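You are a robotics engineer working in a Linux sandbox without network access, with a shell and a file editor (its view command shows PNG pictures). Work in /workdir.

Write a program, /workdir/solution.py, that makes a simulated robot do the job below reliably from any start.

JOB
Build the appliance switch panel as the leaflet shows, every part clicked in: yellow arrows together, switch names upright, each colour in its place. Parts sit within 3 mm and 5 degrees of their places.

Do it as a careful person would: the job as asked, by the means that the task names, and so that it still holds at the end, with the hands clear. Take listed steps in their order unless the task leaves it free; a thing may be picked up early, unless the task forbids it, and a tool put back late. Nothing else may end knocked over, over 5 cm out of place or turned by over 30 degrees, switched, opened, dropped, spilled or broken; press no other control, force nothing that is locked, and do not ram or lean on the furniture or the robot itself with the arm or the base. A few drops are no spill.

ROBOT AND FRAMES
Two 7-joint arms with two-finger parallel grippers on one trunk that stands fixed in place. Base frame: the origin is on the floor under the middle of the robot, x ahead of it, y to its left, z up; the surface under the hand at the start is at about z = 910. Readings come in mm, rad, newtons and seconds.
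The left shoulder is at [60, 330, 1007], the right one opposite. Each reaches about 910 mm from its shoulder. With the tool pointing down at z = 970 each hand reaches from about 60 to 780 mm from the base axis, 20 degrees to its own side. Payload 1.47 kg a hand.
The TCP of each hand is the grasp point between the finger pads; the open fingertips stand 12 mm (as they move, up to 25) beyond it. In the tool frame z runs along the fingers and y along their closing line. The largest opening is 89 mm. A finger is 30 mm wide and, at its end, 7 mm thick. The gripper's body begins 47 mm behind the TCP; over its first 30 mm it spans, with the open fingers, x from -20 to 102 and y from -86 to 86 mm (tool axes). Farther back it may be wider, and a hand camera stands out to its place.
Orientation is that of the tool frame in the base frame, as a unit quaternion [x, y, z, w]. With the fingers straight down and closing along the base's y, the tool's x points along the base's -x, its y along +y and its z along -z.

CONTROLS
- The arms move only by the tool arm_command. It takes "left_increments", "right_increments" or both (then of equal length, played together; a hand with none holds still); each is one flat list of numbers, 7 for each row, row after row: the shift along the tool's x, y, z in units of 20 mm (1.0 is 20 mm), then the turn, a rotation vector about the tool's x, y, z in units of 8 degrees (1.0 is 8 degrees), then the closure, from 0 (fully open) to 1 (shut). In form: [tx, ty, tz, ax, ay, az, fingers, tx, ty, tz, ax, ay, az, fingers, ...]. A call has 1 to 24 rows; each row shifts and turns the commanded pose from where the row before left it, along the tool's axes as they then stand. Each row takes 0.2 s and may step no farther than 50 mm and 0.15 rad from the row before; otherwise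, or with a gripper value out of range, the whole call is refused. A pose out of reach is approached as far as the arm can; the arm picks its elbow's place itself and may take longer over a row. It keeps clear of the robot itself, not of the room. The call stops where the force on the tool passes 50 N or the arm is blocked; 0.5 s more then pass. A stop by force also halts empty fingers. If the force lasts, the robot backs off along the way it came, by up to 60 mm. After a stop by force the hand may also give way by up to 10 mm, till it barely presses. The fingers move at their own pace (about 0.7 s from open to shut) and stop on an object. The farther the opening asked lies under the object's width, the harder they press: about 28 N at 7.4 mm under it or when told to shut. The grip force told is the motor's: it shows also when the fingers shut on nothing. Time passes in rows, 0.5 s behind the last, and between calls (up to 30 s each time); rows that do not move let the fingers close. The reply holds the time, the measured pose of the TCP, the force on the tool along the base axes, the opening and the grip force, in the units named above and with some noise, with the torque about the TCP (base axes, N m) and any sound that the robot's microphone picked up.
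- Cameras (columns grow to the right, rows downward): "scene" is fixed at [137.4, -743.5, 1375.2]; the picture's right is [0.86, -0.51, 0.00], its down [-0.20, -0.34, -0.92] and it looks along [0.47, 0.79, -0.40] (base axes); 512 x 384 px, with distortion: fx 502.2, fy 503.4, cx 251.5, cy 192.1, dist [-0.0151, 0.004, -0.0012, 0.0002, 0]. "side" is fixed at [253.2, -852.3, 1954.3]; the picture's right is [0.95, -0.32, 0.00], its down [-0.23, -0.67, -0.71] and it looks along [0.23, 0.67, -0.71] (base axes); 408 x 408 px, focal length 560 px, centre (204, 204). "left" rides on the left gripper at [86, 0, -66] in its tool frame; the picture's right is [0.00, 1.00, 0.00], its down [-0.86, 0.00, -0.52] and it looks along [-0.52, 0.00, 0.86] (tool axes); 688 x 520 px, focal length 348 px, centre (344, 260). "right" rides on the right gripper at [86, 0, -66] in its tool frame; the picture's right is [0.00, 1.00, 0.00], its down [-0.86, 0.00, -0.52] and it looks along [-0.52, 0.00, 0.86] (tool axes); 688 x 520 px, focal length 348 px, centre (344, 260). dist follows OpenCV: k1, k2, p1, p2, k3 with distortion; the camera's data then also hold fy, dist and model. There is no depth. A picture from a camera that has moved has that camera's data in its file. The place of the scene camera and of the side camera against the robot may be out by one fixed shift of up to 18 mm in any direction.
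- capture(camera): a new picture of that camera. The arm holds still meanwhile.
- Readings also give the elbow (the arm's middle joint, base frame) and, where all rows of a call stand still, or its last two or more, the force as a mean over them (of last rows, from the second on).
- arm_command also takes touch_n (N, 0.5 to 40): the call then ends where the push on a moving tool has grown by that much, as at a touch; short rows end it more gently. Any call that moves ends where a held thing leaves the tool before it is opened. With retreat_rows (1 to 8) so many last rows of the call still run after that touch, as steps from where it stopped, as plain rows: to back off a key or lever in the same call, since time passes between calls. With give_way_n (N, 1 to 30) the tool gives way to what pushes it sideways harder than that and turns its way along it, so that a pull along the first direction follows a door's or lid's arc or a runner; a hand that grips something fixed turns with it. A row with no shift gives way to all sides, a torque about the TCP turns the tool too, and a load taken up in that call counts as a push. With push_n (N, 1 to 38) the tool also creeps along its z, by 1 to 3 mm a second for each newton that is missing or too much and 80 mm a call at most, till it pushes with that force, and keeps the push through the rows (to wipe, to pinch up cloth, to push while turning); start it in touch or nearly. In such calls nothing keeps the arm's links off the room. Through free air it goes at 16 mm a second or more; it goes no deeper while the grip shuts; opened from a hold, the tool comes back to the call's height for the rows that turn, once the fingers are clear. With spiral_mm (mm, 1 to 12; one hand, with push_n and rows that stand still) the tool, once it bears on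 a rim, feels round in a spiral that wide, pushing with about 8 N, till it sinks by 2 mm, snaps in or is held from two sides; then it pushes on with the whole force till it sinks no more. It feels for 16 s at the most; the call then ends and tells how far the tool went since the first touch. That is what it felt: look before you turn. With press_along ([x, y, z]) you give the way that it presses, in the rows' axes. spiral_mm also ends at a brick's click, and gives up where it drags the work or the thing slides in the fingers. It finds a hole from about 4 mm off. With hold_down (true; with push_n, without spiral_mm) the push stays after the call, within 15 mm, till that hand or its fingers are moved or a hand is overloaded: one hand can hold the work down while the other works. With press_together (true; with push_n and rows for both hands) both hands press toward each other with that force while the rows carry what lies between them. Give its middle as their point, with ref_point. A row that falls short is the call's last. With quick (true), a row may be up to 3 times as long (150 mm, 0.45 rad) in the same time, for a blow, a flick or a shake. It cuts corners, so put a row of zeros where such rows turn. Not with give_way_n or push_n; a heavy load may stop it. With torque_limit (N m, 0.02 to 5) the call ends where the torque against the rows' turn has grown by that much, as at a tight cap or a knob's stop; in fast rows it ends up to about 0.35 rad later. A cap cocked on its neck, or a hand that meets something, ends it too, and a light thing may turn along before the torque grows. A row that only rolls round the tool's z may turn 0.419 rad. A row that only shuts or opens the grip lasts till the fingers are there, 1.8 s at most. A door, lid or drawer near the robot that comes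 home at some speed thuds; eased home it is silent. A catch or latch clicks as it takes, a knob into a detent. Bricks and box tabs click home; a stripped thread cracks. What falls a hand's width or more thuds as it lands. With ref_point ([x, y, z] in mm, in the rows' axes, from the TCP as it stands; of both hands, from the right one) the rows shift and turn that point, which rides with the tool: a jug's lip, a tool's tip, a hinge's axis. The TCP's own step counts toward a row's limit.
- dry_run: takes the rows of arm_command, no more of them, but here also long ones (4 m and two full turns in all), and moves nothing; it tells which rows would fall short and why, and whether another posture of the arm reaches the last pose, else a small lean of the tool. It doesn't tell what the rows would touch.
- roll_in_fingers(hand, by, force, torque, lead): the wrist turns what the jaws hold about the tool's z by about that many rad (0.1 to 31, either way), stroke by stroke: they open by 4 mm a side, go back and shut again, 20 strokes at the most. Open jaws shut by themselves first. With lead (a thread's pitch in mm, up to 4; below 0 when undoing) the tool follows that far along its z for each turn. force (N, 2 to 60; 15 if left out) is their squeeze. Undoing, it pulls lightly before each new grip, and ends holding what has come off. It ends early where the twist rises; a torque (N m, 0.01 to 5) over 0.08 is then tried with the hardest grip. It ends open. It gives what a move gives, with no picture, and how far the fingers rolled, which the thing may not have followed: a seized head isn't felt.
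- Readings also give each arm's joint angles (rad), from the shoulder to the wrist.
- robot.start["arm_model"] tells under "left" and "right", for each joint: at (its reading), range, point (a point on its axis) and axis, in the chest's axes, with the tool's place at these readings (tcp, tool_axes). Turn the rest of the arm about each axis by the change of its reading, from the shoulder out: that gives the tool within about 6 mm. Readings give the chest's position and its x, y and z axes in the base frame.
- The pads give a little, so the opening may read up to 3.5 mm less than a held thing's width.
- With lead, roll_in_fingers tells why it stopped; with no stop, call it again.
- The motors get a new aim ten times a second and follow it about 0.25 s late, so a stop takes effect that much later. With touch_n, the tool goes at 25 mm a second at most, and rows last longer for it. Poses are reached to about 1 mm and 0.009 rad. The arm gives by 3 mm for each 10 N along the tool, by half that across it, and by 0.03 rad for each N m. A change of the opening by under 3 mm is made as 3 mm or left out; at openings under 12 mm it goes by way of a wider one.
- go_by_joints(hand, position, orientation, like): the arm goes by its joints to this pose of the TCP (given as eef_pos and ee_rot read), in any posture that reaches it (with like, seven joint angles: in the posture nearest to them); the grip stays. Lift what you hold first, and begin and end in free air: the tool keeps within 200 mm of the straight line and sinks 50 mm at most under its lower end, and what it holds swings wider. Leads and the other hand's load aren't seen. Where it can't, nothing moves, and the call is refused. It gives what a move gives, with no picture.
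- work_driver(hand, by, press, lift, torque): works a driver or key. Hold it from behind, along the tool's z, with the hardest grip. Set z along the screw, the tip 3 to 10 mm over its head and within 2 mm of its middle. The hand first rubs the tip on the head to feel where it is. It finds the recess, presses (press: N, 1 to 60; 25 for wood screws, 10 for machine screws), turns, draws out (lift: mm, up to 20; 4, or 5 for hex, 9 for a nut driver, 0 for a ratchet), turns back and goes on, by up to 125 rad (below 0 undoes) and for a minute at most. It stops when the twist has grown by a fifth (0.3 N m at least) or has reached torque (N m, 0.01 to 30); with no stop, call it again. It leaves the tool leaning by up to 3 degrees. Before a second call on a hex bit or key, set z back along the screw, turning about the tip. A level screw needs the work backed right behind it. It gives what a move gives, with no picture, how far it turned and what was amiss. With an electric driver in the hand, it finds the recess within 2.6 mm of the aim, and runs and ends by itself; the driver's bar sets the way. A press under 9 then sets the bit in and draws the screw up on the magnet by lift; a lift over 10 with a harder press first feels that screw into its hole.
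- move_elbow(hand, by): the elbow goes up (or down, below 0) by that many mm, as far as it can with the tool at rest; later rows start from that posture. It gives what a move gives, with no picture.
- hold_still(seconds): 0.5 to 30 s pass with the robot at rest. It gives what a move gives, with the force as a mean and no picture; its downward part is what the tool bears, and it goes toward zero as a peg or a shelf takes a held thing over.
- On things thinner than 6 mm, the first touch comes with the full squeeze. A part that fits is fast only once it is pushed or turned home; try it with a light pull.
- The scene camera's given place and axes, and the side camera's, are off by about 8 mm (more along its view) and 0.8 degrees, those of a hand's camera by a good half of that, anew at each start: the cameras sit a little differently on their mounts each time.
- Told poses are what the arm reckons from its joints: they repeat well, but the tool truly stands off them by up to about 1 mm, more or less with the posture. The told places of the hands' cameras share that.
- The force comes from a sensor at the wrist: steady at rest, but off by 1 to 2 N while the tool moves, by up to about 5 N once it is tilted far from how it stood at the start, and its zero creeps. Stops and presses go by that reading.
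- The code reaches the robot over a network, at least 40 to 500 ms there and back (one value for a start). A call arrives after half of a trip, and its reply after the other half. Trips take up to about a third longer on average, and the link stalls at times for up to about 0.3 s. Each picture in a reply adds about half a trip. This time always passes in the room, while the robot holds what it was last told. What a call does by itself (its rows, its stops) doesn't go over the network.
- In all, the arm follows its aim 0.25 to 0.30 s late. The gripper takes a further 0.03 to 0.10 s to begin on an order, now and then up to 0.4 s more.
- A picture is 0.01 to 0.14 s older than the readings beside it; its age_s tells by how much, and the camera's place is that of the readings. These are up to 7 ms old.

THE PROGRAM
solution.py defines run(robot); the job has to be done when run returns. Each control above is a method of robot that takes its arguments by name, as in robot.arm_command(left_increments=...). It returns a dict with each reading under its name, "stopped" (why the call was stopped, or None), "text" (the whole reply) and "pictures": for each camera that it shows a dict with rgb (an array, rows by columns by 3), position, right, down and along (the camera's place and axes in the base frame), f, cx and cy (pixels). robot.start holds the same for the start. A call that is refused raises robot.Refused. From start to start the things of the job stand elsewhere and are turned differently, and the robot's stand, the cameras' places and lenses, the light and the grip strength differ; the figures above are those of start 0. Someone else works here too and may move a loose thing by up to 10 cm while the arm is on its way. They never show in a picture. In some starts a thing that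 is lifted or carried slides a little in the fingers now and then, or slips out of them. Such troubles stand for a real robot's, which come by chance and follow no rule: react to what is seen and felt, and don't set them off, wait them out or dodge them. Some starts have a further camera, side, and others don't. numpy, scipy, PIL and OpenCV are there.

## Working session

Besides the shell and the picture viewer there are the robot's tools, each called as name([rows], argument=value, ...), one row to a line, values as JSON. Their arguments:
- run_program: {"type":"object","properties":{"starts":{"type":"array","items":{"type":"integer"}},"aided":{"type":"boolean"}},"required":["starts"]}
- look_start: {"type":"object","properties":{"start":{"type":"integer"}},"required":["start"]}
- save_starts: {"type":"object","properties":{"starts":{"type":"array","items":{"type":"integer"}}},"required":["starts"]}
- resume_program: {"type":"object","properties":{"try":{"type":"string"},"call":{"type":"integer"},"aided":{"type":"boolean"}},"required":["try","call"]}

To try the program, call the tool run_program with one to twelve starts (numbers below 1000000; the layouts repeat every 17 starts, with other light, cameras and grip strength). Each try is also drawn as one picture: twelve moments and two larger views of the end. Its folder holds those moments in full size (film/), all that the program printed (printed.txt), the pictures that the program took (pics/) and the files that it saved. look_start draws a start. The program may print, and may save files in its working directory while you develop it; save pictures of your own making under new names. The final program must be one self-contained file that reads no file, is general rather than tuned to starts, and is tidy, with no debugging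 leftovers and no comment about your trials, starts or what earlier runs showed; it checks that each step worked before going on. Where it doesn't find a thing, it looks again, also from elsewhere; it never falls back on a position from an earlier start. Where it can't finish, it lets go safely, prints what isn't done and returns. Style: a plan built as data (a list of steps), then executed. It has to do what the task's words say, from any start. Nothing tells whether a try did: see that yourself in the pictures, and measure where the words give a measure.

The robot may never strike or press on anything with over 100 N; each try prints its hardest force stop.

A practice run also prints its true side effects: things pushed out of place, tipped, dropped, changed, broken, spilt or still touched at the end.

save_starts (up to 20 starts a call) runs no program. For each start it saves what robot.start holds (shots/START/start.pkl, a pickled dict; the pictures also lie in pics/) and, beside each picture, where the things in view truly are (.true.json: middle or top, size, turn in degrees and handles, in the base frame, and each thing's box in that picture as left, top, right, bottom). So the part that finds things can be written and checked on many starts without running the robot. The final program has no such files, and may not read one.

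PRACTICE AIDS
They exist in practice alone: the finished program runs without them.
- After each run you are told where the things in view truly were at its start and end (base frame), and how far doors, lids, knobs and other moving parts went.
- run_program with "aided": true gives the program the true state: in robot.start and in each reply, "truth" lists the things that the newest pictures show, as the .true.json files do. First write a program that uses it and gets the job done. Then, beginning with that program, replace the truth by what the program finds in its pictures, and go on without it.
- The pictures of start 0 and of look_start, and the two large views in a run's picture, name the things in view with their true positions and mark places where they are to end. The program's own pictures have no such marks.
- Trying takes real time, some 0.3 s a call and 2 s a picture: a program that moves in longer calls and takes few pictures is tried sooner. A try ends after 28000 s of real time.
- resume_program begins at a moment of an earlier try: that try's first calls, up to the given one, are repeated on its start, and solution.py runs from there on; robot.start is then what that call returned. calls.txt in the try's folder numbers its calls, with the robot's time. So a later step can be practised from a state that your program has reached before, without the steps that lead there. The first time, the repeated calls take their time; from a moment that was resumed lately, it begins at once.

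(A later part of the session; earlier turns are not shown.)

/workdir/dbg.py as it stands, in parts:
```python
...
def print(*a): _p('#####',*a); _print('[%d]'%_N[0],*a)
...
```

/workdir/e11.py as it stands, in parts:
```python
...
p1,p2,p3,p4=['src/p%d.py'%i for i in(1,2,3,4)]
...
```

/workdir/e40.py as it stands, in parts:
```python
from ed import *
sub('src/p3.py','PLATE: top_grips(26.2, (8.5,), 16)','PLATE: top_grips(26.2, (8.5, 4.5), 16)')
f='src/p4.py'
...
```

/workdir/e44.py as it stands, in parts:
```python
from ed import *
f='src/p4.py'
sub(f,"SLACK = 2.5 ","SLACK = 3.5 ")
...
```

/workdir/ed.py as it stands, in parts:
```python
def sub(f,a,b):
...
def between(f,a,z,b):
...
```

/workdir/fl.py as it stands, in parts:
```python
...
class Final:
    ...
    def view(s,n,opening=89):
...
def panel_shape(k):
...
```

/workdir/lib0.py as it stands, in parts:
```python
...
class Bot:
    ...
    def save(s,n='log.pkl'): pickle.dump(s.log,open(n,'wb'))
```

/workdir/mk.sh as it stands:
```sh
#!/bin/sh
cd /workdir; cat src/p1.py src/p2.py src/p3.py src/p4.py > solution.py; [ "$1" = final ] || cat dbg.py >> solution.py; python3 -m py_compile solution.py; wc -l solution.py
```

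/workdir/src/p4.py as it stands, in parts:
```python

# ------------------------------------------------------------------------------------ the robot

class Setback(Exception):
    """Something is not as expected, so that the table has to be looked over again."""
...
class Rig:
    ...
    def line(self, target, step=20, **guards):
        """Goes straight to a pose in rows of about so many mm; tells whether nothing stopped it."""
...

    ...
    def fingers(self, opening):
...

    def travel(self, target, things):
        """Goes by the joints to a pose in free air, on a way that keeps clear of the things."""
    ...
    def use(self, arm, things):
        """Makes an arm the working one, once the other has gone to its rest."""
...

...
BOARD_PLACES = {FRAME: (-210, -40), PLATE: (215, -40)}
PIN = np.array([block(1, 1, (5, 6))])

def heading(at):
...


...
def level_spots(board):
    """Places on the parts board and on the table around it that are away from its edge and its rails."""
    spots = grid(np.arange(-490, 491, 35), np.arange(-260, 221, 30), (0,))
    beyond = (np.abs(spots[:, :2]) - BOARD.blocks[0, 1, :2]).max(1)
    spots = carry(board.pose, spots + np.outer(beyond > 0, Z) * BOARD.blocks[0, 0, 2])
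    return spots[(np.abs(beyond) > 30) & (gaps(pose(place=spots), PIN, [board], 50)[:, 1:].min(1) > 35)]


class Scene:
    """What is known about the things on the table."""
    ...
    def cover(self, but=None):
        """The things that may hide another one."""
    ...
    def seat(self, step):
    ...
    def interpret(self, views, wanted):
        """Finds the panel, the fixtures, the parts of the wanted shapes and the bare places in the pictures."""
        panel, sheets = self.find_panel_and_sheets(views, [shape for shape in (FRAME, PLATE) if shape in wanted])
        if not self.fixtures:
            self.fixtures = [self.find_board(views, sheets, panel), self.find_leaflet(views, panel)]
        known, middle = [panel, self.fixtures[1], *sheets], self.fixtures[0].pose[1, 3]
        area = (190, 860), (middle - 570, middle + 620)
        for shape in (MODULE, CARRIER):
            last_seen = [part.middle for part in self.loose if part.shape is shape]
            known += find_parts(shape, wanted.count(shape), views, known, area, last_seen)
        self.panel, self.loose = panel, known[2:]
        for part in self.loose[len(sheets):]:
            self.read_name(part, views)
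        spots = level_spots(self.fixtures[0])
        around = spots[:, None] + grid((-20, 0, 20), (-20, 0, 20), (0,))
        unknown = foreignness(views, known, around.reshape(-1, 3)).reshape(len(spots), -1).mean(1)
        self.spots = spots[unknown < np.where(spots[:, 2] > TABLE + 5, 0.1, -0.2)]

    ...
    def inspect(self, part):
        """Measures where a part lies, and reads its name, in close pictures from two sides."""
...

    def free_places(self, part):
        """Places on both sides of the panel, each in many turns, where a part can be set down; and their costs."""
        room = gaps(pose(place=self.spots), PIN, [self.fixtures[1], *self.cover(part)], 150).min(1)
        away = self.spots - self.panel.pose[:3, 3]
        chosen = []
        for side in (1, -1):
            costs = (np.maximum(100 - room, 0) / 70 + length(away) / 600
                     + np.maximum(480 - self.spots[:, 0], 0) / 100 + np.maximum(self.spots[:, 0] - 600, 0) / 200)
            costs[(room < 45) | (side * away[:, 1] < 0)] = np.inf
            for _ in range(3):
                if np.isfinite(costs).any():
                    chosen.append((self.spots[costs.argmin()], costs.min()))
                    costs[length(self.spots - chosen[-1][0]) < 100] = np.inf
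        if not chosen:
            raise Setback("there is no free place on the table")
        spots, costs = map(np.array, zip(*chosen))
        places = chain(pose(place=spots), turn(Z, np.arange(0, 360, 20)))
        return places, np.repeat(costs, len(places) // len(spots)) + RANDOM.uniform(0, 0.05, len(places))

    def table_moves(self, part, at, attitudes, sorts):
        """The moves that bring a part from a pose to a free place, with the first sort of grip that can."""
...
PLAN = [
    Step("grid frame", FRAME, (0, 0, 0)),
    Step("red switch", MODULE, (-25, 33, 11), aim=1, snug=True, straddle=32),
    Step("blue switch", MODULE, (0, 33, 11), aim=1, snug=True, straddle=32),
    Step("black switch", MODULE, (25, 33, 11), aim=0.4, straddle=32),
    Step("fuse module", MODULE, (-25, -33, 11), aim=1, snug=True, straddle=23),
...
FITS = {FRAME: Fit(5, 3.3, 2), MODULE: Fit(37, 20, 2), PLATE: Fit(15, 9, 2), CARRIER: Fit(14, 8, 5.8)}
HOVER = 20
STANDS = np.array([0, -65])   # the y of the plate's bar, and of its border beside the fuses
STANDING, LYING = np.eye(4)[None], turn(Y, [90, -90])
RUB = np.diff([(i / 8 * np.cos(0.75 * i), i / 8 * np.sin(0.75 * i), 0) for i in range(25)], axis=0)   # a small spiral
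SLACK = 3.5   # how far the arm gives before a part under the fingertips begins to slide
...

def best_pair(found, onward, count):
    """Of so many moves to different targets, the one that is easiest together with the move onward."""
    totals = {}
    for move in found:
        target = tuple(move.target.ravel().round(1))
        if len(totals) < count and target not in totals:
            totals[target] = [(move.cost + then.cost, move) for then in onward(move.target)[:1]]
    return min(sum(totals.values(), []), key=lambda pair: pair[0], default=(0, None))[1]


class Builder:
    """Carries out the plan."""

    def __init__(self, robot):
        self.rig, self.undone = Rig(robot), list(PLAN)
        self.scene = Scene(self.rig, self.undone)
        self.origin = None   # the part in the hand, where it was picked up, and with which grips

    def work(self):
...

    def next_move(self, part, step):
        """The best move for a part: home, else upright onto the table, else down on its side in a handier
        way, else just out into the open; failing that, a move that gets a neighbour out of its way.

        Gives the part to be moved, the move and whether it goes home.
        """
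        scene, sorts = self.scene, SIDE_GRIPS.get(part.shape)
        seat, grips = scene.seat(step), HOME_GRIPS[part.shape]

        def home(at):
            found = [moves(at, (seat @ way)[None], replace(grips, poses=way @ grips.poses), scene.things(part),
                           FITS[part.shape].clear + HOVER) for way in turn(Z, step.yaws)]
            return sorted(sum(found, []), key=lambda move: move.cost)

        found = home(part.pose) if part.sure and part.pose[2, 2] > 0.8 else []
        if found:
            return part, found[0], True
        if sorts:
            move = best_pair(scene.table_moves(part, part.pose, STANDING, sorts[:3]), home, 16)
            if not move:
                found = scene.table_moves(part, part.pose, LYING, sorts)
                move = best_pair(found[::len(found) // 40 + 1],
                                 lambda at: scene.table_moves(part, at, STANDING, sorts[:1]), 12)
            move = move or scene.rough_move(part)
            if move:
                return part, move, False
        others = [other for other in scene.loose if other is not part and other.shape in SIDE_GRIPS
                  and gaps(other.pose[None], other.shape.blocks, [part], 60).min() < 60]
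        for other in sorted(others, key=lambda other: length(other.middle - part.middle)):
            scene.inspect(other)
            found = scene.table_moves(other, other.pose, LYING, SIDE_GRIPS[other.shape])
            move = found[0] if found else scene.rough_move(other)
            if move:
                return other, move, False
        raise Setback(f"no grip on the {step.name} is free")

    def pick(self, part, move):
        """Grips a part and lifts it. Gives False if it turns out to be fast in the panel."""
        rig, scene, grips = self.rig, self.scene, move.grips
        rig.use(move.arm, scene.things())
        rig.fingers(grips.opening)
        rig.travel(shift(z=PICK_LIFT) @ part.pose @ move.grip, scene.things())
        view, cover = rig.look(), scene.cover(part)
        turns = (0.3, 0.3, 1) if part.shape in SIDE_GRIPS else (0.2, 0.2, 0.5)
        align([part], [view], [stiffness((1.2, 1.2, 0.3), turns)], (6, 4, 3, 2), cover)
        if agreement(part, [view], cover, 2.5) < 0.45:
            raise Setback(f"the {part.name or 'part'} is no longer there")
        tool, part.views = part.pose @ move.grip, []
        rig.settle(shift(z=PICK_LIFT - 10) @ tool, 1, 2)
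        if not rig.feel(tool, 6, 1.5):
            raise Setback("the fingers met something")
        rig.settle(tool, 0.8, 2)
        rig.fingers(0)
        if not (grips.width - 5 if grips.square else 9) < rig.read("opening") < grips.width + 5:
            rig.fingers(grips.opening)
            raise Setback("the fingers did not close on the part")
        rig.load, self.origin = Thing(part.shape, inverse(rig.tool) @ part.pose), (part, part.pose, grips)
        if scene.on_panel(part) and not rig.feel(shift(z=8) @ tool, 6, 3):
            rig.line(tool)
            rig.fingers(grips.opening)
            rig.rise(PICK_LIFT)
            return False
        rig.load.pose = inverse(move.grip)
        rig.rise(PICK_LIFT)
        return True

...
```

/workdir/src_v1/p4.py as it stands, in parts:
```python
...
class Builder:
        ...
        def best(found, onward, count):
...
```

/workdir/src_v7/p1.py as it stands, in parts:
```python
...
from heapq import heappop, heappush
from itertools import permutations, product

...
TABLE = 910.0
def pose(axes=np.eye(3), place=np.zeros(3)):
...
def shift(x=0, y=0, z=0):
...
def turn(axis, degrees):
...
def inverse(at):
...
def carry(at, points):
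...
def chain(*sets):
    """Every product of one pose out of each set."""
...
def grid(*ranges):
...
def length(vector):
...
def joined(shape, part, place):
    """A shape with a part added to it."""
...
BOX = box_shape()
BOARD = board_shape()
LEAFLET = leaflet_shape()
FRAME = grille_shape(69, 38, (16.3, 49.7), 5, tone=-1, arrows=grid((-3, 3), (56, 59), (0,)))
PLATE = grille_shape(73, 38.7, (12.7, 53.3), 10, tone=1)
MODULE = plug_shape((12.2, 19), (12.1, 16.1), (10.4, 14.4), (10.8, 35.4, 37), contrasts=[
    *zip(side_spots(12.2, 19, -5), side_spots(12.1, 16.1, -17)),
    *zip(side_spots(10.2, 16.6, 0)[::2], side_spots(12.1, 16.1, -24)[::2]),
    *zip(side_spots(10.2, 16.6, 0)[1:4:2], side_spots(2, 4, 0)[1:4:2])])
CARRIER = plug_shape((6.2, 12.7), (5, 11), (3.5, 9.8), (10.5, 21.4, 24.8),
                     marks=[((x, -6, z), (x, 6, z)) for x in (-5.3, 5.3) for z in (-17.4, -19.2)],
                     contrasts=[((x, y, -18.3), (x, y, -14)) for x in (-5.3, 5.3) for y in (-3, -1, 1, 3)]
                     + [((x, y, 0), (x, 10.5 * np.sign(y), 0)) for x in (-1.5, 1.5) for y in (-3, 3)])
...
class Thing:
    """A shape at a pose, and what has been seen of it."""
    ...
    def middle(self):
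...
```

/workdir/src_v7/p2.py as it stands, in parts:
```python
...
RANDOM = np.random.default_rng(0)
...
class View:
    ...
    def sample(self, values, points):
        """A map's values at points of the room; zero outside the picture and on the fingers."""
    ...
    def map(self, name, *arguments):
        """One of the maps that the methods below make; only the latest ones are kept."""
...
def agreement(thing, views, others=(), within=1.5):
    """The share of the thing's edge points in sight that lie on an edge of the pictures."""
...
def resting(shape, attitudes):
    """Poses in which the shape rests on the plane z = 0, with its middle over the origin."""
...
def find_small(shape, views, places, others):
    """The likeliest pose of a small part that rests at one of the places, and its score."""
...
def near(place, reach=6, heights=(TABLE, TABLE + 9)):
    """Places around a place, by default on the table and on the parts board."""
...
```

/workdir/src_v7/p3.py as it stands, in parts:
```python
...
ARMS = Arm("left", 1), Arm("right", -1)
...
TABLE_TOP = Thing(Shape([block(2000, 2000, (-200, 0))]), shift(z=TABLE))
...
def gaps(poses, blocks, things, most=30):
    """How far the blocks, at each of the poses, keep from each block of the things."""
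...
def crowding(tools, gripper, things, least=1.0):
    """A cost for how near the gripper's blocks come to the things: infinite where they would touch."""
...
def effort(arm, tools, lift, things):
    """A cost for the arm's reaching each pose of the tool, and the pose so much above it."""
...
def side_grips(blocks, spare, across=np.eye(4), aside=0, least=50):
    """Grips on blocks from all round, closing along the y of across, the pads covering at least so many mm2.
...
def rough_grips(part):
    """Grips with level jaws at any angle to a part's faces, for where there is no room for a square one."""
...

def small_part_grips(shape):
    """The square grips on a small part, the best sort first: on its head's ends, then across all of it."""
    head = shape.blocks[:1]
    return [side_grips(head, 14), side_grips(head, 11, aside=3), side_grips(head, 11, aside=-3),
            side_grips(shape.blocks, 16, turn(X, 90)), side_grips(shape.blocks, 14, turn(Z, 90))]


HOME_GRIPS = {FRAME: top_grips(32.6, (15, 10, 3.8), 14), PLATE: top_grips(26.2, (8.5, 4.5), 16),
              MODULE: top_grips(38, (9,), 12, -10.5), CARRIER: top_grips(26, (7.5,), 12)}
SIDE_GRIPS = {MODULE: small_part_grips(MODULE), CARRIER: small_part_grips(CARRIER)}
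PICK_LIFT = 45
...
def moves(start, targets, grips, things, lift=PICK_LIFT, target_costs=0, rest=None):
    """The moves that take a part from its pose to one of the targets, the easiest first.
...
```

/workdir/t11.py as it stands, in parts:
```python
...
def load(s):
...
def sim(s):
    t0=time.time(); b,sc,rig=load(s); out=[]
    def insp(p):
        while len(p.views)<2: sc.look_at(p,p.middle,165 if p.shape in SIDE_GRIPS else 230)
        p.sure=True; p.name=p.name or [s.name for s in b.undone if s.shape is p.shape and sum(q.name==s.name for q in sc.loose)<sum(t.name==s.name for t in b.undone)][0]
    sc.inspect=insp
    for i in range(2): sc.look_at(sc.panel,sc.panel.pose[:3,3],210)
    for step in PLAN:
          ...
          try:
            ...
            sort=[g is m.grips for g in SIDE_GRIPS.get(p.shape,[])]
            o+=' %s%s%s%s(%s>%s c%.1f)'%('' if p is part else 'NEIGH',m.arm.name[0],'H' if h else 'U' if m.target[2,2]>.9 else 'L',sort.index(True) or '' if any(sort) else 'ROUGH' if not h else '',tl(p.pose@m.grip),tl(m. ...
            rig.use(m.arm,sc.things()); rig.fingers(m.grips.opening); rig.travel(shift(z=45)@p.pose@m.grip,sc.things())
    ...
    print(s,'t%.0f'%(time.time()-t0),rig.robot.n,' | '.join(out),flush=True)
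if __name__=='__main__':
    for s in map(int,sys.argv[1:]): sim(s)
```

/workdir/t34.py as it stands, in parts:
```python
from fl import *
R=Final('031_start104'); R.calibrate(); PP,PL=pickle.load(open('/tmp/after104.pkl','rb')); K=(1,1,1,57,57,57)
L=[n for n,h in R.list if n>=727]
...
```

View /tmp/a.png

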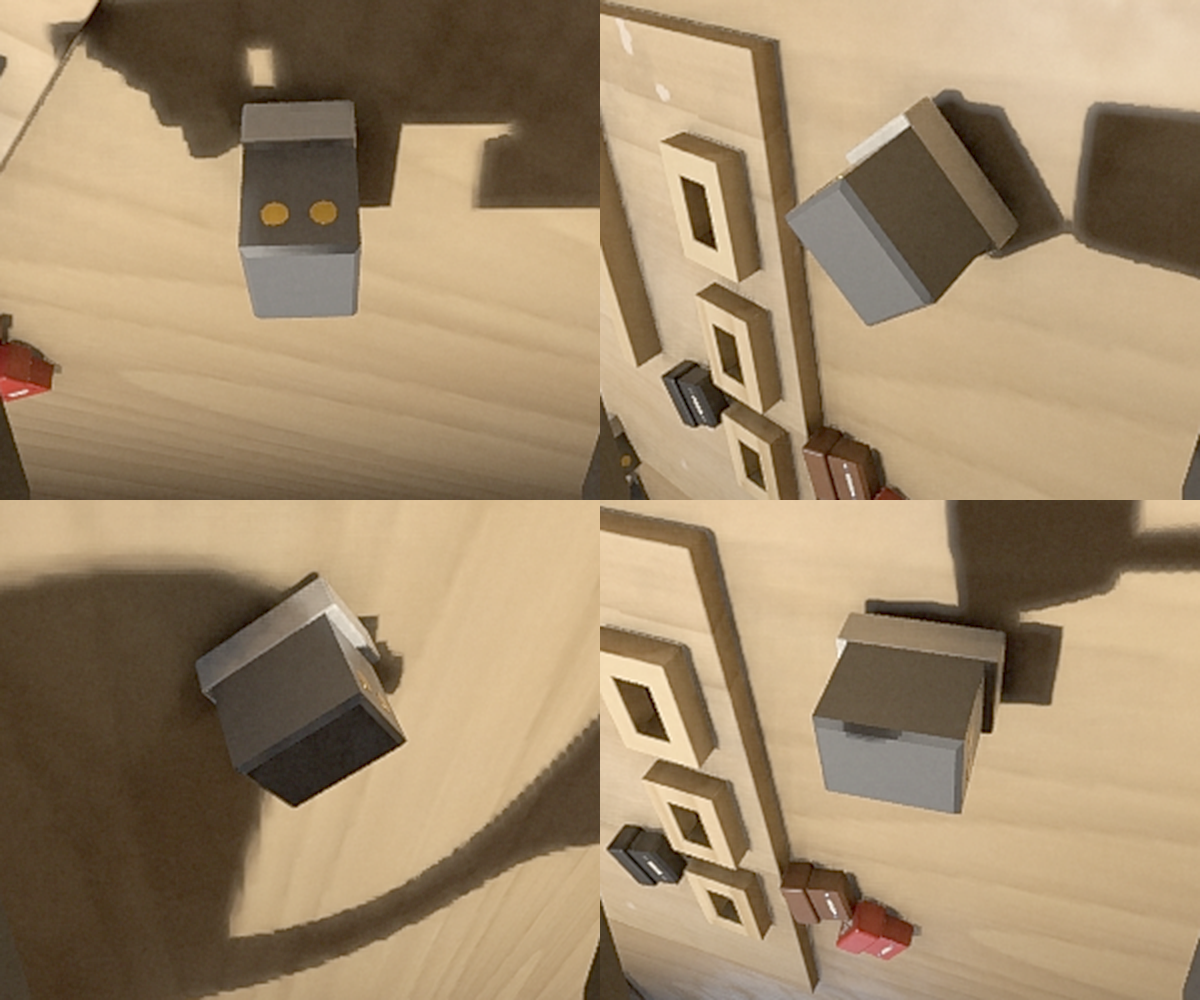

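```bash
cd /workdir && export OMP_NUM_THREADS=1 OPENBLAS_NUM_THREADS=1 && cat > t40.py <<'EOF'
from fl import *
SH=[FRAME,PLATE,MODULE,CARRIER,BOX,BOARD,LEAFLET]
th,spots,cams=pickle.load(open('/tmp/scene_035_start112_527.pkl','rb')); th=[Thing(SH[i],p,n) for i,p,n in th]
R=Final('035_start112')
for c,x in zip(R.cams.values(),cams): c.mount,c.wood_tint,c.wood_light=x
b=Builder.__new__(Builder); b.scene=sc=Scene(None,list(PLAN[1:])); sc.panel,sc.fixtures,sc.loose,sc.spots=th[0],th[1:3],th[3:],spots; sc.panel.shape=panel_shape(1)
part=min([p for p in sc.loose if p.shape is MODULE],key=lambda p:length(p.middle[:2]-[507,418]))
for pair in ((629,635),(653,659),(672,676),(695,699),(716,722),(738,742)):
    part.views=[R.view(pair[0],45 if pair[0]!=629 else 89),R.view(pair[1])]
    c=part.views[1].pose; P=c[:3,3]+165*(c@turn(X,6))[:3,2]; f=find_small(MODULE,part.views,near(P,12),sc.cover(part))[0]; part.pose=f.pose
    sc.inspect(part); print(pair,part.middle,'z',part.pose[:3,2].round(2).tolist(),'y',part.pose[:3,1].round(2).tolist(),'low %.1f'%carry(part.pose,MODULE.corners)[:,2].min(),'agr %.2f'%agreement(part,part.views))
    sorts=SIDE_GRIPS[MODULE]
    print('   lying',[len(sc.table_moves(part,part.pose,LYING,[g])) for g in sorts])
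    f=sc.table_moves(part,part.pose,LYING,sorts)
    print('   onward',[len(sc.table_moves(part,m.target,STANDING,sorts[:1])) for m in f[::len(f)//12+1]])
    p,m,h=b.next_move(part,PLAN[1]); print('   ->',m.grips.square,m.target[:3,3],m.target[:3,2],m.cost)
EOF
python3 t40.py
```

```text
(629, 635) [508.1 417.6 932.6] z [-0.08, -0.06, -1.0] y [0.84, 0.53, -0.09] low 912.3 agr 0.94
   lying [0, 0, 0, 0, 0]
   onward []
   -> False [505.2 415.6 911.8] [-0.  -0.1 -1. ] 2.1048474182287213
(653, 659) [505.4 416.9 932.3] z [0.04, 0.09, -1.0] y [0.36, 0.93, 0.1] low 911.9 agr 0.97
   lying [0, 0, 0, 0, 0]
   onward []
   -> False [507.3 416.8 911.9] [ 0.1 -0.  -1. ] 2.224239348945508
(672, 676) [505.6 417.7 931.9] z [0.05, 0.09, -0.99] y [0.58, 0.81, 0.1] low 911.4 agr 0.95
   lying [0, 0, 0, 0, 0]
   onward []
   -> False [504.7 415.6 912. ] [-0.  -0.1 -1. ] 2.2023603841623536
(695, 699) [505.6 416.2 932. ] z [-0.09, -0.07, -0.99] y [0.76, 0.64, -0.11] low 911.4 agr 0.98
   lying [0, 0, 0, 0, 0]
   onward []
   -> False [506.5 415.4 912.2] [ 0.  -0.1 -1. ] 2.186060150387809
(716, 722) [505.3 418.4 932.6] z [-0.0, -0.1, -0.99] y [0.11, 0.99, -0.1] low 912.1 agr 0.99
   lying [0, 0, 0, 0, 0]
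   onward []
   -> False [503.6 417.  912. ] [-0.1 -0.  -1. ] 2.215410357570172
(738, 742) [506.  417.6 932.2] z [-0.04, -0.11, -0.99] y [0.34, 0.93, -0.11] low 911.6 agr 0.95
   lying [0, 0, 0, 0, 0]
   onward []
   -> False [503.8 418.4 912.2] [-0.1  0.1 -1. ] 2.2022620892047087
```

```bash
cd /workdir && export OMP_NUM_THREADS=1 OPENBLAS_NUM_THREADS=1 && cat > t41.py <<'EOF'
from fl import *
g=SIDE_GRIPS[MODULE][0]; print(len(g.poses))
rests=resting(MODULE,LYING)
for tilt in (0,3,6):
  for lift in (0,1.5,3):
    start=shift(500,400,TABLE+lift)@resting(MODULE,(turn(X,180+tilt))[None])[0]
    picks=start@g.poses; o=[]
    for rest in rests:
        places=shift(z=TABLE)@rest@g.poses
        ok=(picks[:,2,2]<-0.4)&(places[:,2,2]<-0.3)
        a=gaps(picks[ok],g.gripper,[TABLE_TOP]).min(1); b=gaps(places[ok],g.gripper,[TABLE_TOP]).min(1)
        good=(a>1)&(b>2); o.append((ok.sum(),(a>1).sum(),(b>2).sum(),good.sum(),np.minimum(a-1,b-2).max().round(1),sorted(set(np.degrees(np.arccos(-picks[ok][good,2,2])).round().tolist()))))
    print(tilt,lift,o[0])
EOF
python3 t41.py | sed 's/np.int64//g;s/np.float64//g'
```

```text
4224
0 0 ((520), (21), (97), (0), (-1.0), [])
0 1.5 ((520), (37), (97), (0), (-1.0), [])
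0 3 ((520), (62), (97), (1), (0.2), [60.0])
3 0 ((520), (10), (97), (0), (-2.0), [])
3 1.5 ((520), (26), (97), (0), (-1.3), [])
3 3 ((520), (48), (97), (0), (-0.6), [])
6 0 ((520), (3), (97), (0), (-2.0), [])
6 1.5 ((520), (21), (97), (0), (-2.0), [])
6 3 ((520), (37), (97), (0), (-1.3), [])
```

```bash
cd /workdir && export OMP_NUM_THREADS=1 OPENBLAS_NUM_THREADS=1 && cat > t42.py <<'EOF'
from fl import *
ims=[]
for d,a in (('035_start112',527),('035_start110',428),('035_start115',0),('031_start104',727)):
    R=Final(d); L=[n for n,h in R.list if n>=a][:28 if a else 24]; V=[R.view(n) for n in L]
    xs,ys=np.arange(1150,-50,-3.),np.arange(1100,-1100,-3.); P=grid(xs,ys,(TABLE,)); acc=np.zeros((len(P),3)); best=np.full(len(P),1e9)
    for v in V:
        loc=carry(inverse(v.pose),P); ok=(v.sample('clear',P)>0)&(loc[:,2]>50); dist=np.where(ok,length(P-v.pose[:3,3]),1e9); b=dist<best; acc[b]=v.sample(v.rgb,P[b]); best[b]=dist[b]
    im=acc.reshape(len(xs),len(ys),3).astype(np.uint8).copy()
    for y in range(-1000,1001,200): c=int((1100-y)/3); cv2.line(im,(c,0),(c,8),(0,255,0)); cv2.putText(im,str(y),(c-15,20),0,.35,(0,255,0))
    for x in range(0,1101,200): r=int((1150-x)/3); cv2.line(im,(0,r),(8,r),(0,255,0)); cv2.putText(im,str(x),(10,r+4),0,.35,(0,255,0))
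    cv2.putText(im,d,(300,390),0,.5,(0,255,0)); ims.append(im)
Image.fromarray(np.vstack([np.hstack(ims[:2]),np.hstack(ims[2:])])).save('/tmp/a.png')
EOF
python3 t42.py
```

```text
(no output)
```

View /tmp/a.png

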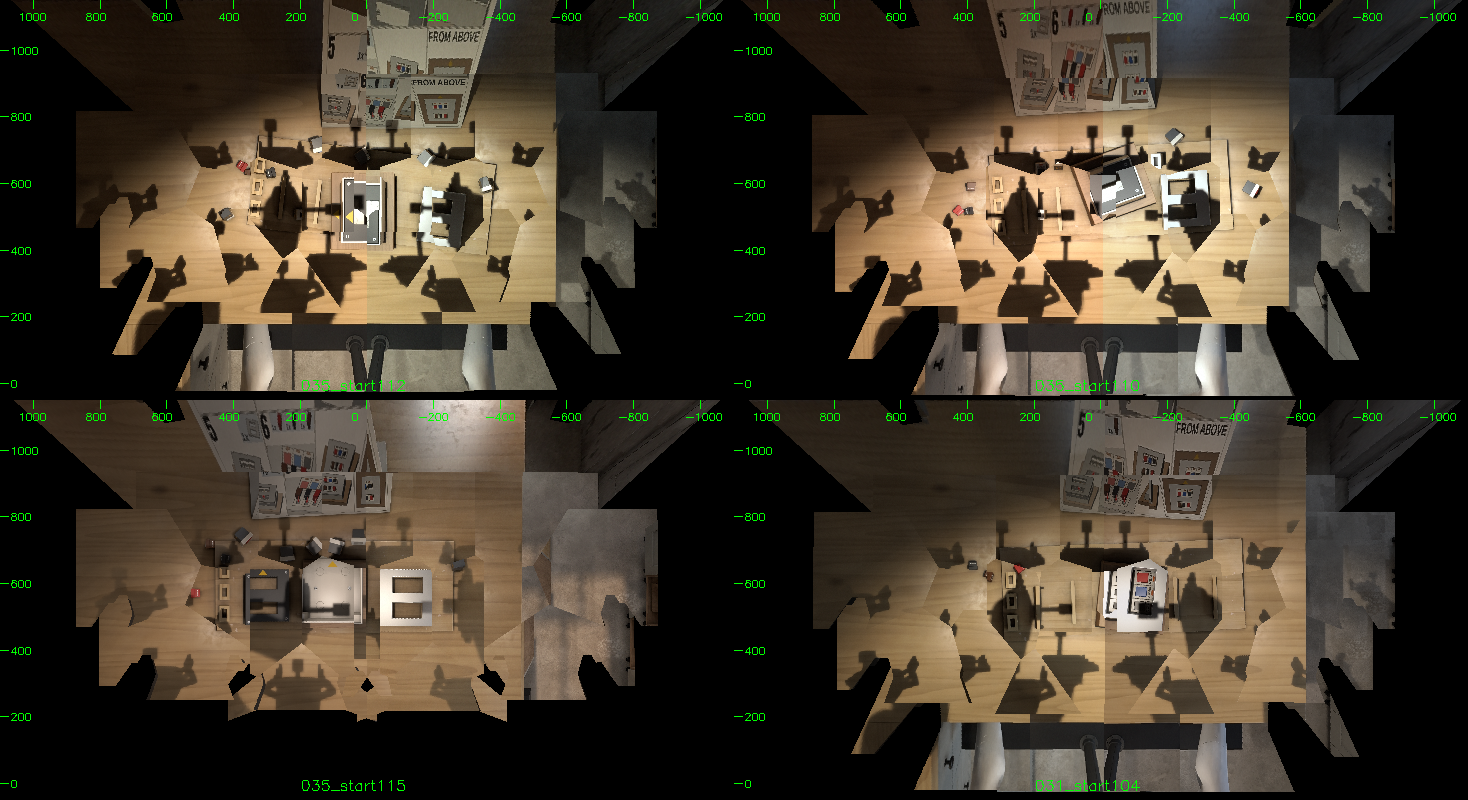

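```bash
cd /workdir && export OMP_NUM_THREADS=1 OPENBLAS_NUM_THREADS=1 && cat > e45.py <<'EOF'
from ed import *
f='src/p3.py'
between(f,'def small_part_grips(shape):','HOME_GRIPS =','''def small_part_grips(shape):
    """The square grips on a small part, the best sorts first: on its head's ends, on its sides, on front and back."""
    head = shape.blocks[:1]
    return [side_grips(head, 14), side_grips(shape.blocks, 14, turn(Z, 90)), side_grips(head, 11, aside=3),
            side_grips(head, 11, aside=-3), side_grips(shape.blocks, 16, turn(X, 90))]


''')
f='src/p4.py'
sub(f,"spots = grid(np.arange(-490, 491, 35),","spots = grid(np.arange(-560, 421, 35),")
sub(f,"(middle - 570, middle + 620)","(middle - 570, 800)")
between(f,'''    def free_places(self, part):''','''

# ------------------------------------------------------------''','''    def free_places(self, but=None):
        """Places on both sides of the panel, each in many turns, where a part can be set down; and their costs."""
        room = gaps(pose(place=self.spots), PIN, [self.fixtures[1], *self.cover(but)], 150).min(1)
        away = self.spots - self.panel.pose[:3, 3]
        chosen = []
        for side in (1, -1):
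            costs = (np.maximum(100 - room, 0) / 70 + length(away) / 600
                     + np.maximum(480 - self.spots[:, 0], 0) / 100 + np.maximum(self.spots[:, 0] - 600, 0) / 200)
            costs[(room < 45) | (side * away[:, 1] < 0)] = np.inf
            for _ in range(4):
                if np.isfinite(costs).any():
                    chosen.append((self.spots[costs.argmin()], costs.min()))
                    costs[length(self.spots - chosen[-1][0]) < 100] = np.inf
        if not chosen:
            raise Setback("there is no free place on the table")
        spots, costs = map(np.array, zip(*chosen))
        places = chain(pose(place=spots), turn(Z, np.arange(0, 360, 20)))
        return places, np.repeat(costs, len(places) // len(spots)) + RANDOM.uniform(0, 0.05, len(places))

    def table_moves(self, part, at, attitudes, sorts, places, costs):
        """The moves that bring a part from a pose to one of the places, with the first sort of grip that can."""
        for grips in sorts:
            found = [move for rest in resting(part.shape, attitudes)
                     for move in moves(at, places @ rest, grips, self.things(part), target_costs=costs, rest=rest)]
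            if found:
                return sorted(found, key=lambda move: move.cost)
        return []

    def move_away(self, part):
        """A move that brings a part to some other place: onto its side if it can be gripped squarely, else as it is."""
        places, costs = self.free_places()
        costs = costs + RANDOM.uniform(0, 1, len(costs))
        found = self.table_moves(part, part.pose, LYING, SIDE_GRIPS[part.shape], places, costs)
        for grips in () if found else rough_grips(part):
            found += self.table_moves(part, part.pose, pose(part.pose[None, :3, :3]), [grips], places, costs)
        return min(found, key=lambda move: move.cost, default=None)
''')
sub(f,"STANDING, LYING = np.eye(4)[None], turn(Y, [90, -90])\n","")
sub(f,"PIN = np.array(","STANDING, LYING = np.eye(4)[None], np.concatenate([turn(Y, [90, -90]), turn(X, [90, -90])])\nPIN = np.array(")
between(f,'def best_pair(found, onward, count):','class Builder:','''def best_pair(found, onward, samples=40, enough=12):
    """Out of a sample of the moves, the one that is easiest together with a move onward from its target."""
    pairs = ((move.cost + then.cost, move)
             for move in found[::len(found) // samples + 1] for then in onward(move.target)[:1])
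    return min(islice(pairs, enough), key=lambda pair: pair[0], default=(0, None))[1]


''')
sub('src/p1.py','from itertools import permutations, product','from itertools import islice, permutations, product')
between(f,'''    def next_move(self, part, step):''','''    def pick(self''','''    def next_move(self, part, step):
        """The best move for a part: home, else toward a place where it stands upright, else just somewhere
        else; failing that, a move that gets a neighbour out of its way.

        Gives the part to be moved, the move and whether it goes home.
        """
        scene, grips = self.scene, HOME_GRIPS[part.shape]
        found = [move for way in turn(Z, step.yaws) if part.sure and part.pose[2, 2] > 0.8
                 for move in moves(part.pose, (scene.seat(step) @ way)[None], replace(grips, poses=way @ grips.poses),
                                   scene.things(part), FITS[part.shape].clear + HOVER)]
        if found:
            return part, min(found, key=lambda move: move.cost), True
        move = part.shape in SIDE_GRIPS and (self.righting_move(part, step) or scene.move_away(part))
        if move:
            return part, move, False
        others = [other for other in scene.loose if other is not part and other.shape in SIDE_GRIPS
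                  and gaps(other.pose[None], other.shape.blocks, [part], 60).min() < 60]
        for other in sorted(others, key=lambda other: length(other.middle - part.middle)):
            scene.inspect(other)
            move = scene.move_away(other)
            if move:
                return other, move, False
        raise Setback(f"no grip on the {step.name} is free")

    def righting_move(self, part, step):
        """A move that stands a part where it can go home from, or lays it down so that the next move can."""
        scene, sorts = self.scene, SIDE_GRIPS[part.shape]
        places, costs = scene.free_places(part)
        totals = costs + self.homing_costs(part, step, places @ resting(part.shape, STANDING))
        good = np.isfinite(totals)

        def stand(at, sorts=sorts[:2]):
            return scene.table_moves(part, at, STANDING, sorts, places[good], totals[good]) if good.any() else []

        for move in stand(part.pose, sorts):
            return move
        for grips in sorts:
            move = best_pair(scene.table_moves(part, part.pose, LYING, [grips], places, costs), stand)
            if move:
                return move
        return None

    def homing_costs(self, part, step, stands):
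        """What it would cost to take a part home from each of these poses: infinite where neither arm can."""
        grips, things = HOME_GRIPS[part.shape], self.scene.things(part)
        picks, homes = chain(stands, turn(Z, step.yaws), grips.poses), self.scene.seat(step) @ grips.poses
        tight, sizes = crowding(picks, grips.gripper, things), (len(stands), -1, len(homes))
        return np.min([(tight + effort(arm, picks, PICK_LIFT, things)).reshape(sizes) + grips.costs
                       + effort(arm, homes, FITS[part.shape].clear + HOVER, things) for arm in ARMS], (0, 2, 3))

''')
EOF
python3 e45.py; ls v/scene*.pkl | wc -l; cat > fz.py <<'EOF'
# planner fuzz: random rest poses of the wanted part, other parts stood on the best places
from t11 import *
import t11
def rest_pose(shape,kind,rng,place,switch):
    att={'flat':turn(Y,rng.choice([90,-90])),'end':turn(X,rng.choice([1,-1])*(96 if shape is MODULE else 99)),'down':turn(X,186 if switch else 180),'up':np.eye(4)}[kind]
    return shift(*place)@shift(z=1.5*(kind=='down' and switch))@turn(Z,rng.uniform(0,360))@resting(shape,att[None])[0]
def settle_pose(p,m):
    T=m.target
    if not m.grips.square: T=shift(*T[:2,3],carry(T,p.shape.corners)[:,2].min())@resting(p.shape,(turn(Z,heading(T@m.grip))@turn(Y,90))[None])[0] if abs(T[2,0])>.7 else T
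    elif abs(T[2,1])>.9:
        mid=carry(T,p.shape.middle[None])[0]; low=carry(T,p.shape.corners)[:,2].min(); a=6 if p.shape is MODULE else 9
        T=max([pose(T[:3,:3])@turn(X,s*a) for s in(1,-1)],key=lambda A:A[2,2]); T=shift(*mid[:2],low)@resting(p.shape,T[None])[0]
    return T
BASE={}
def case(seed,travel=False):
    rng=np.random.default_rng(seed); s=seed%17; t0=time.time()
    if s not in BASE: b,sc,rig=load(s); BASE[s]=(b,[(t,t.pose,t.name) for t in sc.loose],dict(rig.readings),rig.arm)
    b,L,rd,arm=BASE[s]; sc,rig=b.scene,b.rig; rig.readings=dict(rd); rig.arm=arm; rig.load=None
    k=int(rng.choice([1,1,2,3,4,5,6,8,9,10])); step=PLAN[k]; sh=BOX
    for st in PLAN[:k]: sh=joined(sh,st.shape,np.array(st.seat))
    sc.panel.shape=sh; sc.loose=[]
    for shape in (PLATE,MODULE,CARRIER):
        c=[Thing(shape,p,n,True) for t,p,n in L if t.shape is shape]; rng.shuffle(c); sc.loose+=c[:sum(st.shape is shape for st in PLAN[k:])]
    part=[t for t in sc.loose if t.shape is step.shape][0]; sc.inspect=lambda p:0
    for o in sc.loose:
        if o is not part and o.shape is step.shape and rng.random()<0.4:
            pl,c=sc.free_places(o); o.pose=pl[c.argmin()]@resting(o.shape,STANDING)[0]
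    kind=rng.choice(['flat','end','down','up','layout'])
    while kind!='layout':
        xy=np.array([rng.uniform(260,780),rng.uniform(sc.fixtures[0].pose[1,3]-510,760)]); loc=carry(inverse(sc.fixtures[0].pose),np.r_[xy,TABLE][None])[0]
        part.pose=rest_pose(part.shape,kind,rng,(*xy,TABLE+9*bool((np.abs(loc[:2])<(360,135)).all())),'switch' in step.name)
        if gaps((shift(z=.5)@part.pose)[None],part.shape.blocks,sc.things(part)).min()>0.2: break
    o='%d L%d %s %s@%d,%d:'%(seed,s,step.name,kind,*part.middle[:2]); n=0
    try:
        for n in range(1,11):
            p,m,h=b.next_move(part,step); T=m.target
            tl=lambda T:'%.0f'%(np.degrees(np.arccos(min(1,-T[2,2])))*np.sign(T[2,0]+1e-6))
            sort=[g is m.grips for g in SIDE_GRIPS.get(p.shape,[])]
            o+=' %s%s%s%s(%s>%s c%.1f)'%('' if p is part else 'NEIGH',m.arm.name[0],'H' if h else 'U' if T[2,2]>.9 else 'E' if abs(T[2,1])>.9 else 'L',sort.index(True) or '' if any(sort) else 'ROUGH' if not h else '',tl(p.pose@m.grip),tl(T@m.grip),m.cost)+('' if h else '@%d,%d'%tuple(T[:2,3]))
            if travel:
                rig.use(m.arm,sc.things()); rig.fingers(m.grips.opening); rig.travel(shift(z=45)@p.pose@m.grip,sc.things())
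                rig.fingers(m.grips.width); rig.load=Thing(p.shape,inverse(m.grip))
                rig.travel(shift(z=FITS[p.shape].clear+HOVER if h else 45)@T@m.grip,sc.things(p)); rig.load=None
            if h: break
            p.pose=settle_pose(p,m)
        else: o+=' !!!LOOP'
    except Setback as e: o+=' !!!'+str(e)
    print('n%d t%.0f'%(n,time.time()-t0),o,flush=True)
if __name__=='__main__':
    for seed in (range(int(sys.argv[2]),int(sys.argv[3])) if sys.argv[1][0]=='r' else map(int,sys.argv[2:])): case(seed,'t' in sys.argv[1])
EOF
timeout 500 python3 fz.py r 0 68 > fz1.txt; cut -c1-200 fz1.txt
```

```text
17
n2 t1 0 L0 black fuse carrier layout@608,399: lU3(61>-30 c3.3)@508,182 lH(0>0 c0.0)
n2 t1 1 L1 fuse module end@495,-397: rU1(-36>60 c1.2)@574,-487 rH(0>-0 c0.0)
n2 t1 2 L2 black fuse carrier layout@645,243: lU(56>-30 c4.4)@556,141 lH(-12>-12 c0.9)
n1 t0 3 L3 black fuse carrier up@319,16: lH(0>-1 c0.0)
n1 t0 4 L4 brown fuse carrier up@350,609: lH(0>0 c0.0)
n2 t1 5 L5 fuse module end@472,-500: rU1(58>-38 c0.9)@515,160 lH(0>0 c0.0)
n1 t0 6 L6 fuse module up@323,-397: rH(-18>-18 c1.3)
n2 t1 7 L7 red fuse carrier end@262,531: lU1(-39>60 c2.2)@591,203 lH(0>0 c0.1)
n3 t3 8 L8 brown fuse carrier down@393,-299: rE1(-30>60 c1.9)@578,-333 rU1(-28>52 c1.7)@597,-237 rH(0>0 c0.0)
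n1 t1 9 L9 fuse module up@273,13: rH(0>-0 c0.0)
n4 t6 10 L10 brown fuse carrier down@697,23: rLROUGH(23>23 c1.8)@616,-193 rE1(-23>68 c1.8)@524,204 lU1(-29>52 c1.5)@511,206 lH(0>-0 c0.0)
n3 t3 11 L11 red switch flat@331,505: lL(15>15 c1.7)@551,298 lU(52>-38 c1.5)@554,280 lH(0>-0 c0.0)
n2 t1 12 L12 fuse module end@379,356: rU1(-36>60 c1.0)@562,255 lH(0>-0 c0.0)
n2 t1 13 L13 black fuse carrier layout@573,518: lU(63>-15 c2.6)@576,310 lH(0>-0 c0.0)
n1 t0 14 L14 red switch up@648,-475: rH(6>6 c0.7)
n3 t3 15 L15 red fuse carrier down@336,386: lE1(-30>60 c1.8)@542,141 lU1(-21>60 c1.7)@580,-267 rH(0>0 c0.0)
n3 t4 16 L16 fuse module flat@704,-502: rL(38>38 c1.3)@512,177 lU(52>-38 c1.3)@516,159 lH(0>-3 c0.0)
n2 t1 17 L0 brown fuse carrier layout@608,399: lU3(61>-30 c3.5)@627,145 lH(0>0 c0.0)
n1 t0 18 L1 black fuse carrier layout@619,281: lH(12>12 c1.4)
n2 t1 19 L2 fuse module end@666,143: rU1(-28>68 c2.9)@584,-487 rH(0>0 c0.0)
n2 t1 20 L3 black fuse carrier flat@620,86: rU3(60>-30 c3.6)@480,255 lH(0>-1 c0.0)
n2 t1 21 L4 black switch layout@702,347: lU2(53>-38 c2.3)@517,310 lH(0>-0 c0.0)
n2 t1 22 L5 brown fuse carrier end@695,-491: rU1(-31>68 c2.1)@514,-364 rH(0>0 c0.0)
n2 t1 23 L6 red switch up@416,14: lU1(15>15 c1.0)@636,259 lH(0>-0 c0.0)
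n4 t6 24 L7 black switch down@677,252: lLROUGH(0>0 c2.3)@536,413 lE1(47>-38 c1.0)@530,397 lU1(47>-38 c1.4)@409,102 rH(0>0 c0.0)
n2 t1 25 L8 fuse module flat@775,483: lU(60>-30 c2.6)@406,-75 rH(0>-0 c0.0)
n2 t1 26 L9 black fuse carrier layout@548,357: lU(-15>68 c3.0)@509,-263 rH(0>0 c0.0)
n2 t1 27 L10 red switch end@354,581: lU1(-36>60 c1.4)@488,526 lH(0>-0 c0.0)
n2 t1 28 L11 fuse module flat@431,610: lU(-30>60 c1.7)@584,283 lH(0>-0 c0.0)
n3 t3 29 L12 red fuse carrier down@270,18: rE1(-23>68 c1.9)@582,-257 rU1(-28>52 c1.6)@562,255 lH(0>-0 c0.0)
n1 t0 30 L13 red switch up@390,343: lH(0>-0 c0.1)
n1 t0 31 L14 fuse module up@286,-326: lH(18>18 c1.3)
n1 t0 32 L15 black fuse carrier up@762,323: lH(12>12 c1.1)
n2 t1 33 L16 black fuse carrier layout@557,347: lU(-13>68 c3.0)@515,-260 rH(0>3 c0.0)
n3 t3 34 L0 red switch down@733,341: lE1(54>-30 c1.4)@489,185 rU1(46>-38 c0.8)@508,182 lH(0>0 c0.0)
n2 t0 35 L1 red switch flat@682,-358: rU(-30>60 c4.5)@514,-488 rH(18>18 c1.6)
n3 t2 36 L2 black switch down@387,-387: rE1(-32>53 c1.5)@577,-505 rU1(47>-38 c1.0)@584,-487 rH(0>-0 c0.0)
n2 t0 37 L3 red switch end@293,-83: rU1(-28>68 c1.9)@625,-369 rH(0>1 c0.0)
n1 t0 38 L4 blue switch layout@654,242: lH(-3>-0 c0.0)
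n1 t0 39 L5 red fuse carrier up@338,-257: lH(6>6 c0.4)
n2 t1 40 L6 fuse module layout@720,299: lU(53>-38 c1.4)@516,259 lH(0>-0 c0.0)
n1 t0 41 L7 fuse module up@742,-441: rH(24>24 c2.2)
n2 t1 42 L8 red switch layout@674,-178: rU(15>15 c2.6)@406,-75 lH(-12>-12 c1.3)
n3 t4 43 L9 fuse module end@404,-196: rE1(9>15 c0.5)@527,173 lU1(46>-38 c0.7)@520,156 lH(0>-0 c0.0)
n2 t1 44 L10 fuse module flat@435,347: lU(-22>68 c3.1)@506,418 lH(0>0 c0.2)
n3 t3 45 L11 red fuse carrier down@665,514: lE1(-30>60 c1.9)@553,-145 rU1(-21>60 c1.6)@541,-143 rH(0>0 c0.0)
n1 t0 46 L12 fuse module up@519,509: lH(0>-0 c0.0)
n3 t2 47 L13 red switch layout@715,170: lL2(7>8 c4.6)@417,431 lU(52>-38 c2.0)@486,520 lH(0>-0 c0.1)
n2 t1 48 L14 red switch layout@698,146: lU(51>-38 c2.4)@546,160 rH(12>12 c0.9)
n2 t0 49 L15 red switch flat@724,263: lU(52>-38 c5.4)@390,-140 rH(12>12 c0.9)
n1 t0 50 L16 brown fuse carrier up@469,-209: rH(0>3 c0.3)
n3 t2 51 L0 black switch layout@705,20: rL(61>60 c2.4)@506,-431 rU(52>-38 c1.3)@508,182 lH(0>0 c0.0)
n2 t1 52 L1 red fuse carrier end@466,-555: rU1(-39>60 c1.9)@600,-276 rH(0>-0 c0.0)
n2 t1 53 L2 brown fuse carrier flat@619,757: lU(60>-30 c4.1)@556,141 rH(12>12 c0.9)
n2 t1 54 L3 black switch end@741,676: lU1(-36>60 c1.2)@505,-374 rH(0>-1 c0.0)
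n3 t3 55 L4 red fuse carrier down@651,413: lE1(-23>68 c2.1)@536,-108 rU1(-21>60 c1.7)@547,308 lH(0>0 c0.0)
n3 t3 56 L5 black switch down@716,-476: rE1(47>-38 c2.2)@635,178 lU1(46>-38 c1.0)@635,160 lH(0>0 c0.0)
n3 t2 57 L6 red switch flat@510,697: lL(8>8 c1.5)@567,555 lU(52>-38 c1.6)@576,539 lH(0>-0 c0.0)
n2 t1 58 L7 fuse module end@332,155: lU1(-36>60 c1.7)@536,415 lH(6>6 c0.4)
n2 t1 59 L8 brown fuse carrier flat@313,674: lU(60>-30 c5.6)@480,175 lH(0>-0 c0.4)
n3 t3 60 L9 red switch down@613,-538: rE1(-36>60 c1.3)@515,-459 rU1(46>-38 c1.1)@503,-473 rH(0>-0 c0.0)
n1 t0 61 L10 fuse module up@574,212: lH(0>0 c0.0)
n2 t1 62 L11 fuse module up@714,551: lU(52>52 c2.4)@584,283 lH(0>-0 c0.0)
n2 t1 63 L12 fuse module flat@475,747: lU(-22>68 c4.2)@546,605 lH(0>-0 c0.0)
n2 t1 64 L13 fuse module flat@585,-233: rU(-22>68 c2.2)@576,310 lH(0>-0 c0.0)
n3 t3 65 L14 red switch down@423,-525: rE1(-32>53 c1.4)@455,-487 rU1(46>-38 c1.9)@426,-14 rH(6>6 c0.7)
n3 t3 66 L15 red fuse carrier layout@720,195: lL(9>15 c3.5)@539,146 rU(60>-30 c3.3)@580,-267 rH(0>0 c0.0)
n2 t1 67 L16 brown fuse carrier flat@306,644: lU(60>-30 c3.4)@635,-156 rH(0>-3 c0.0)
```

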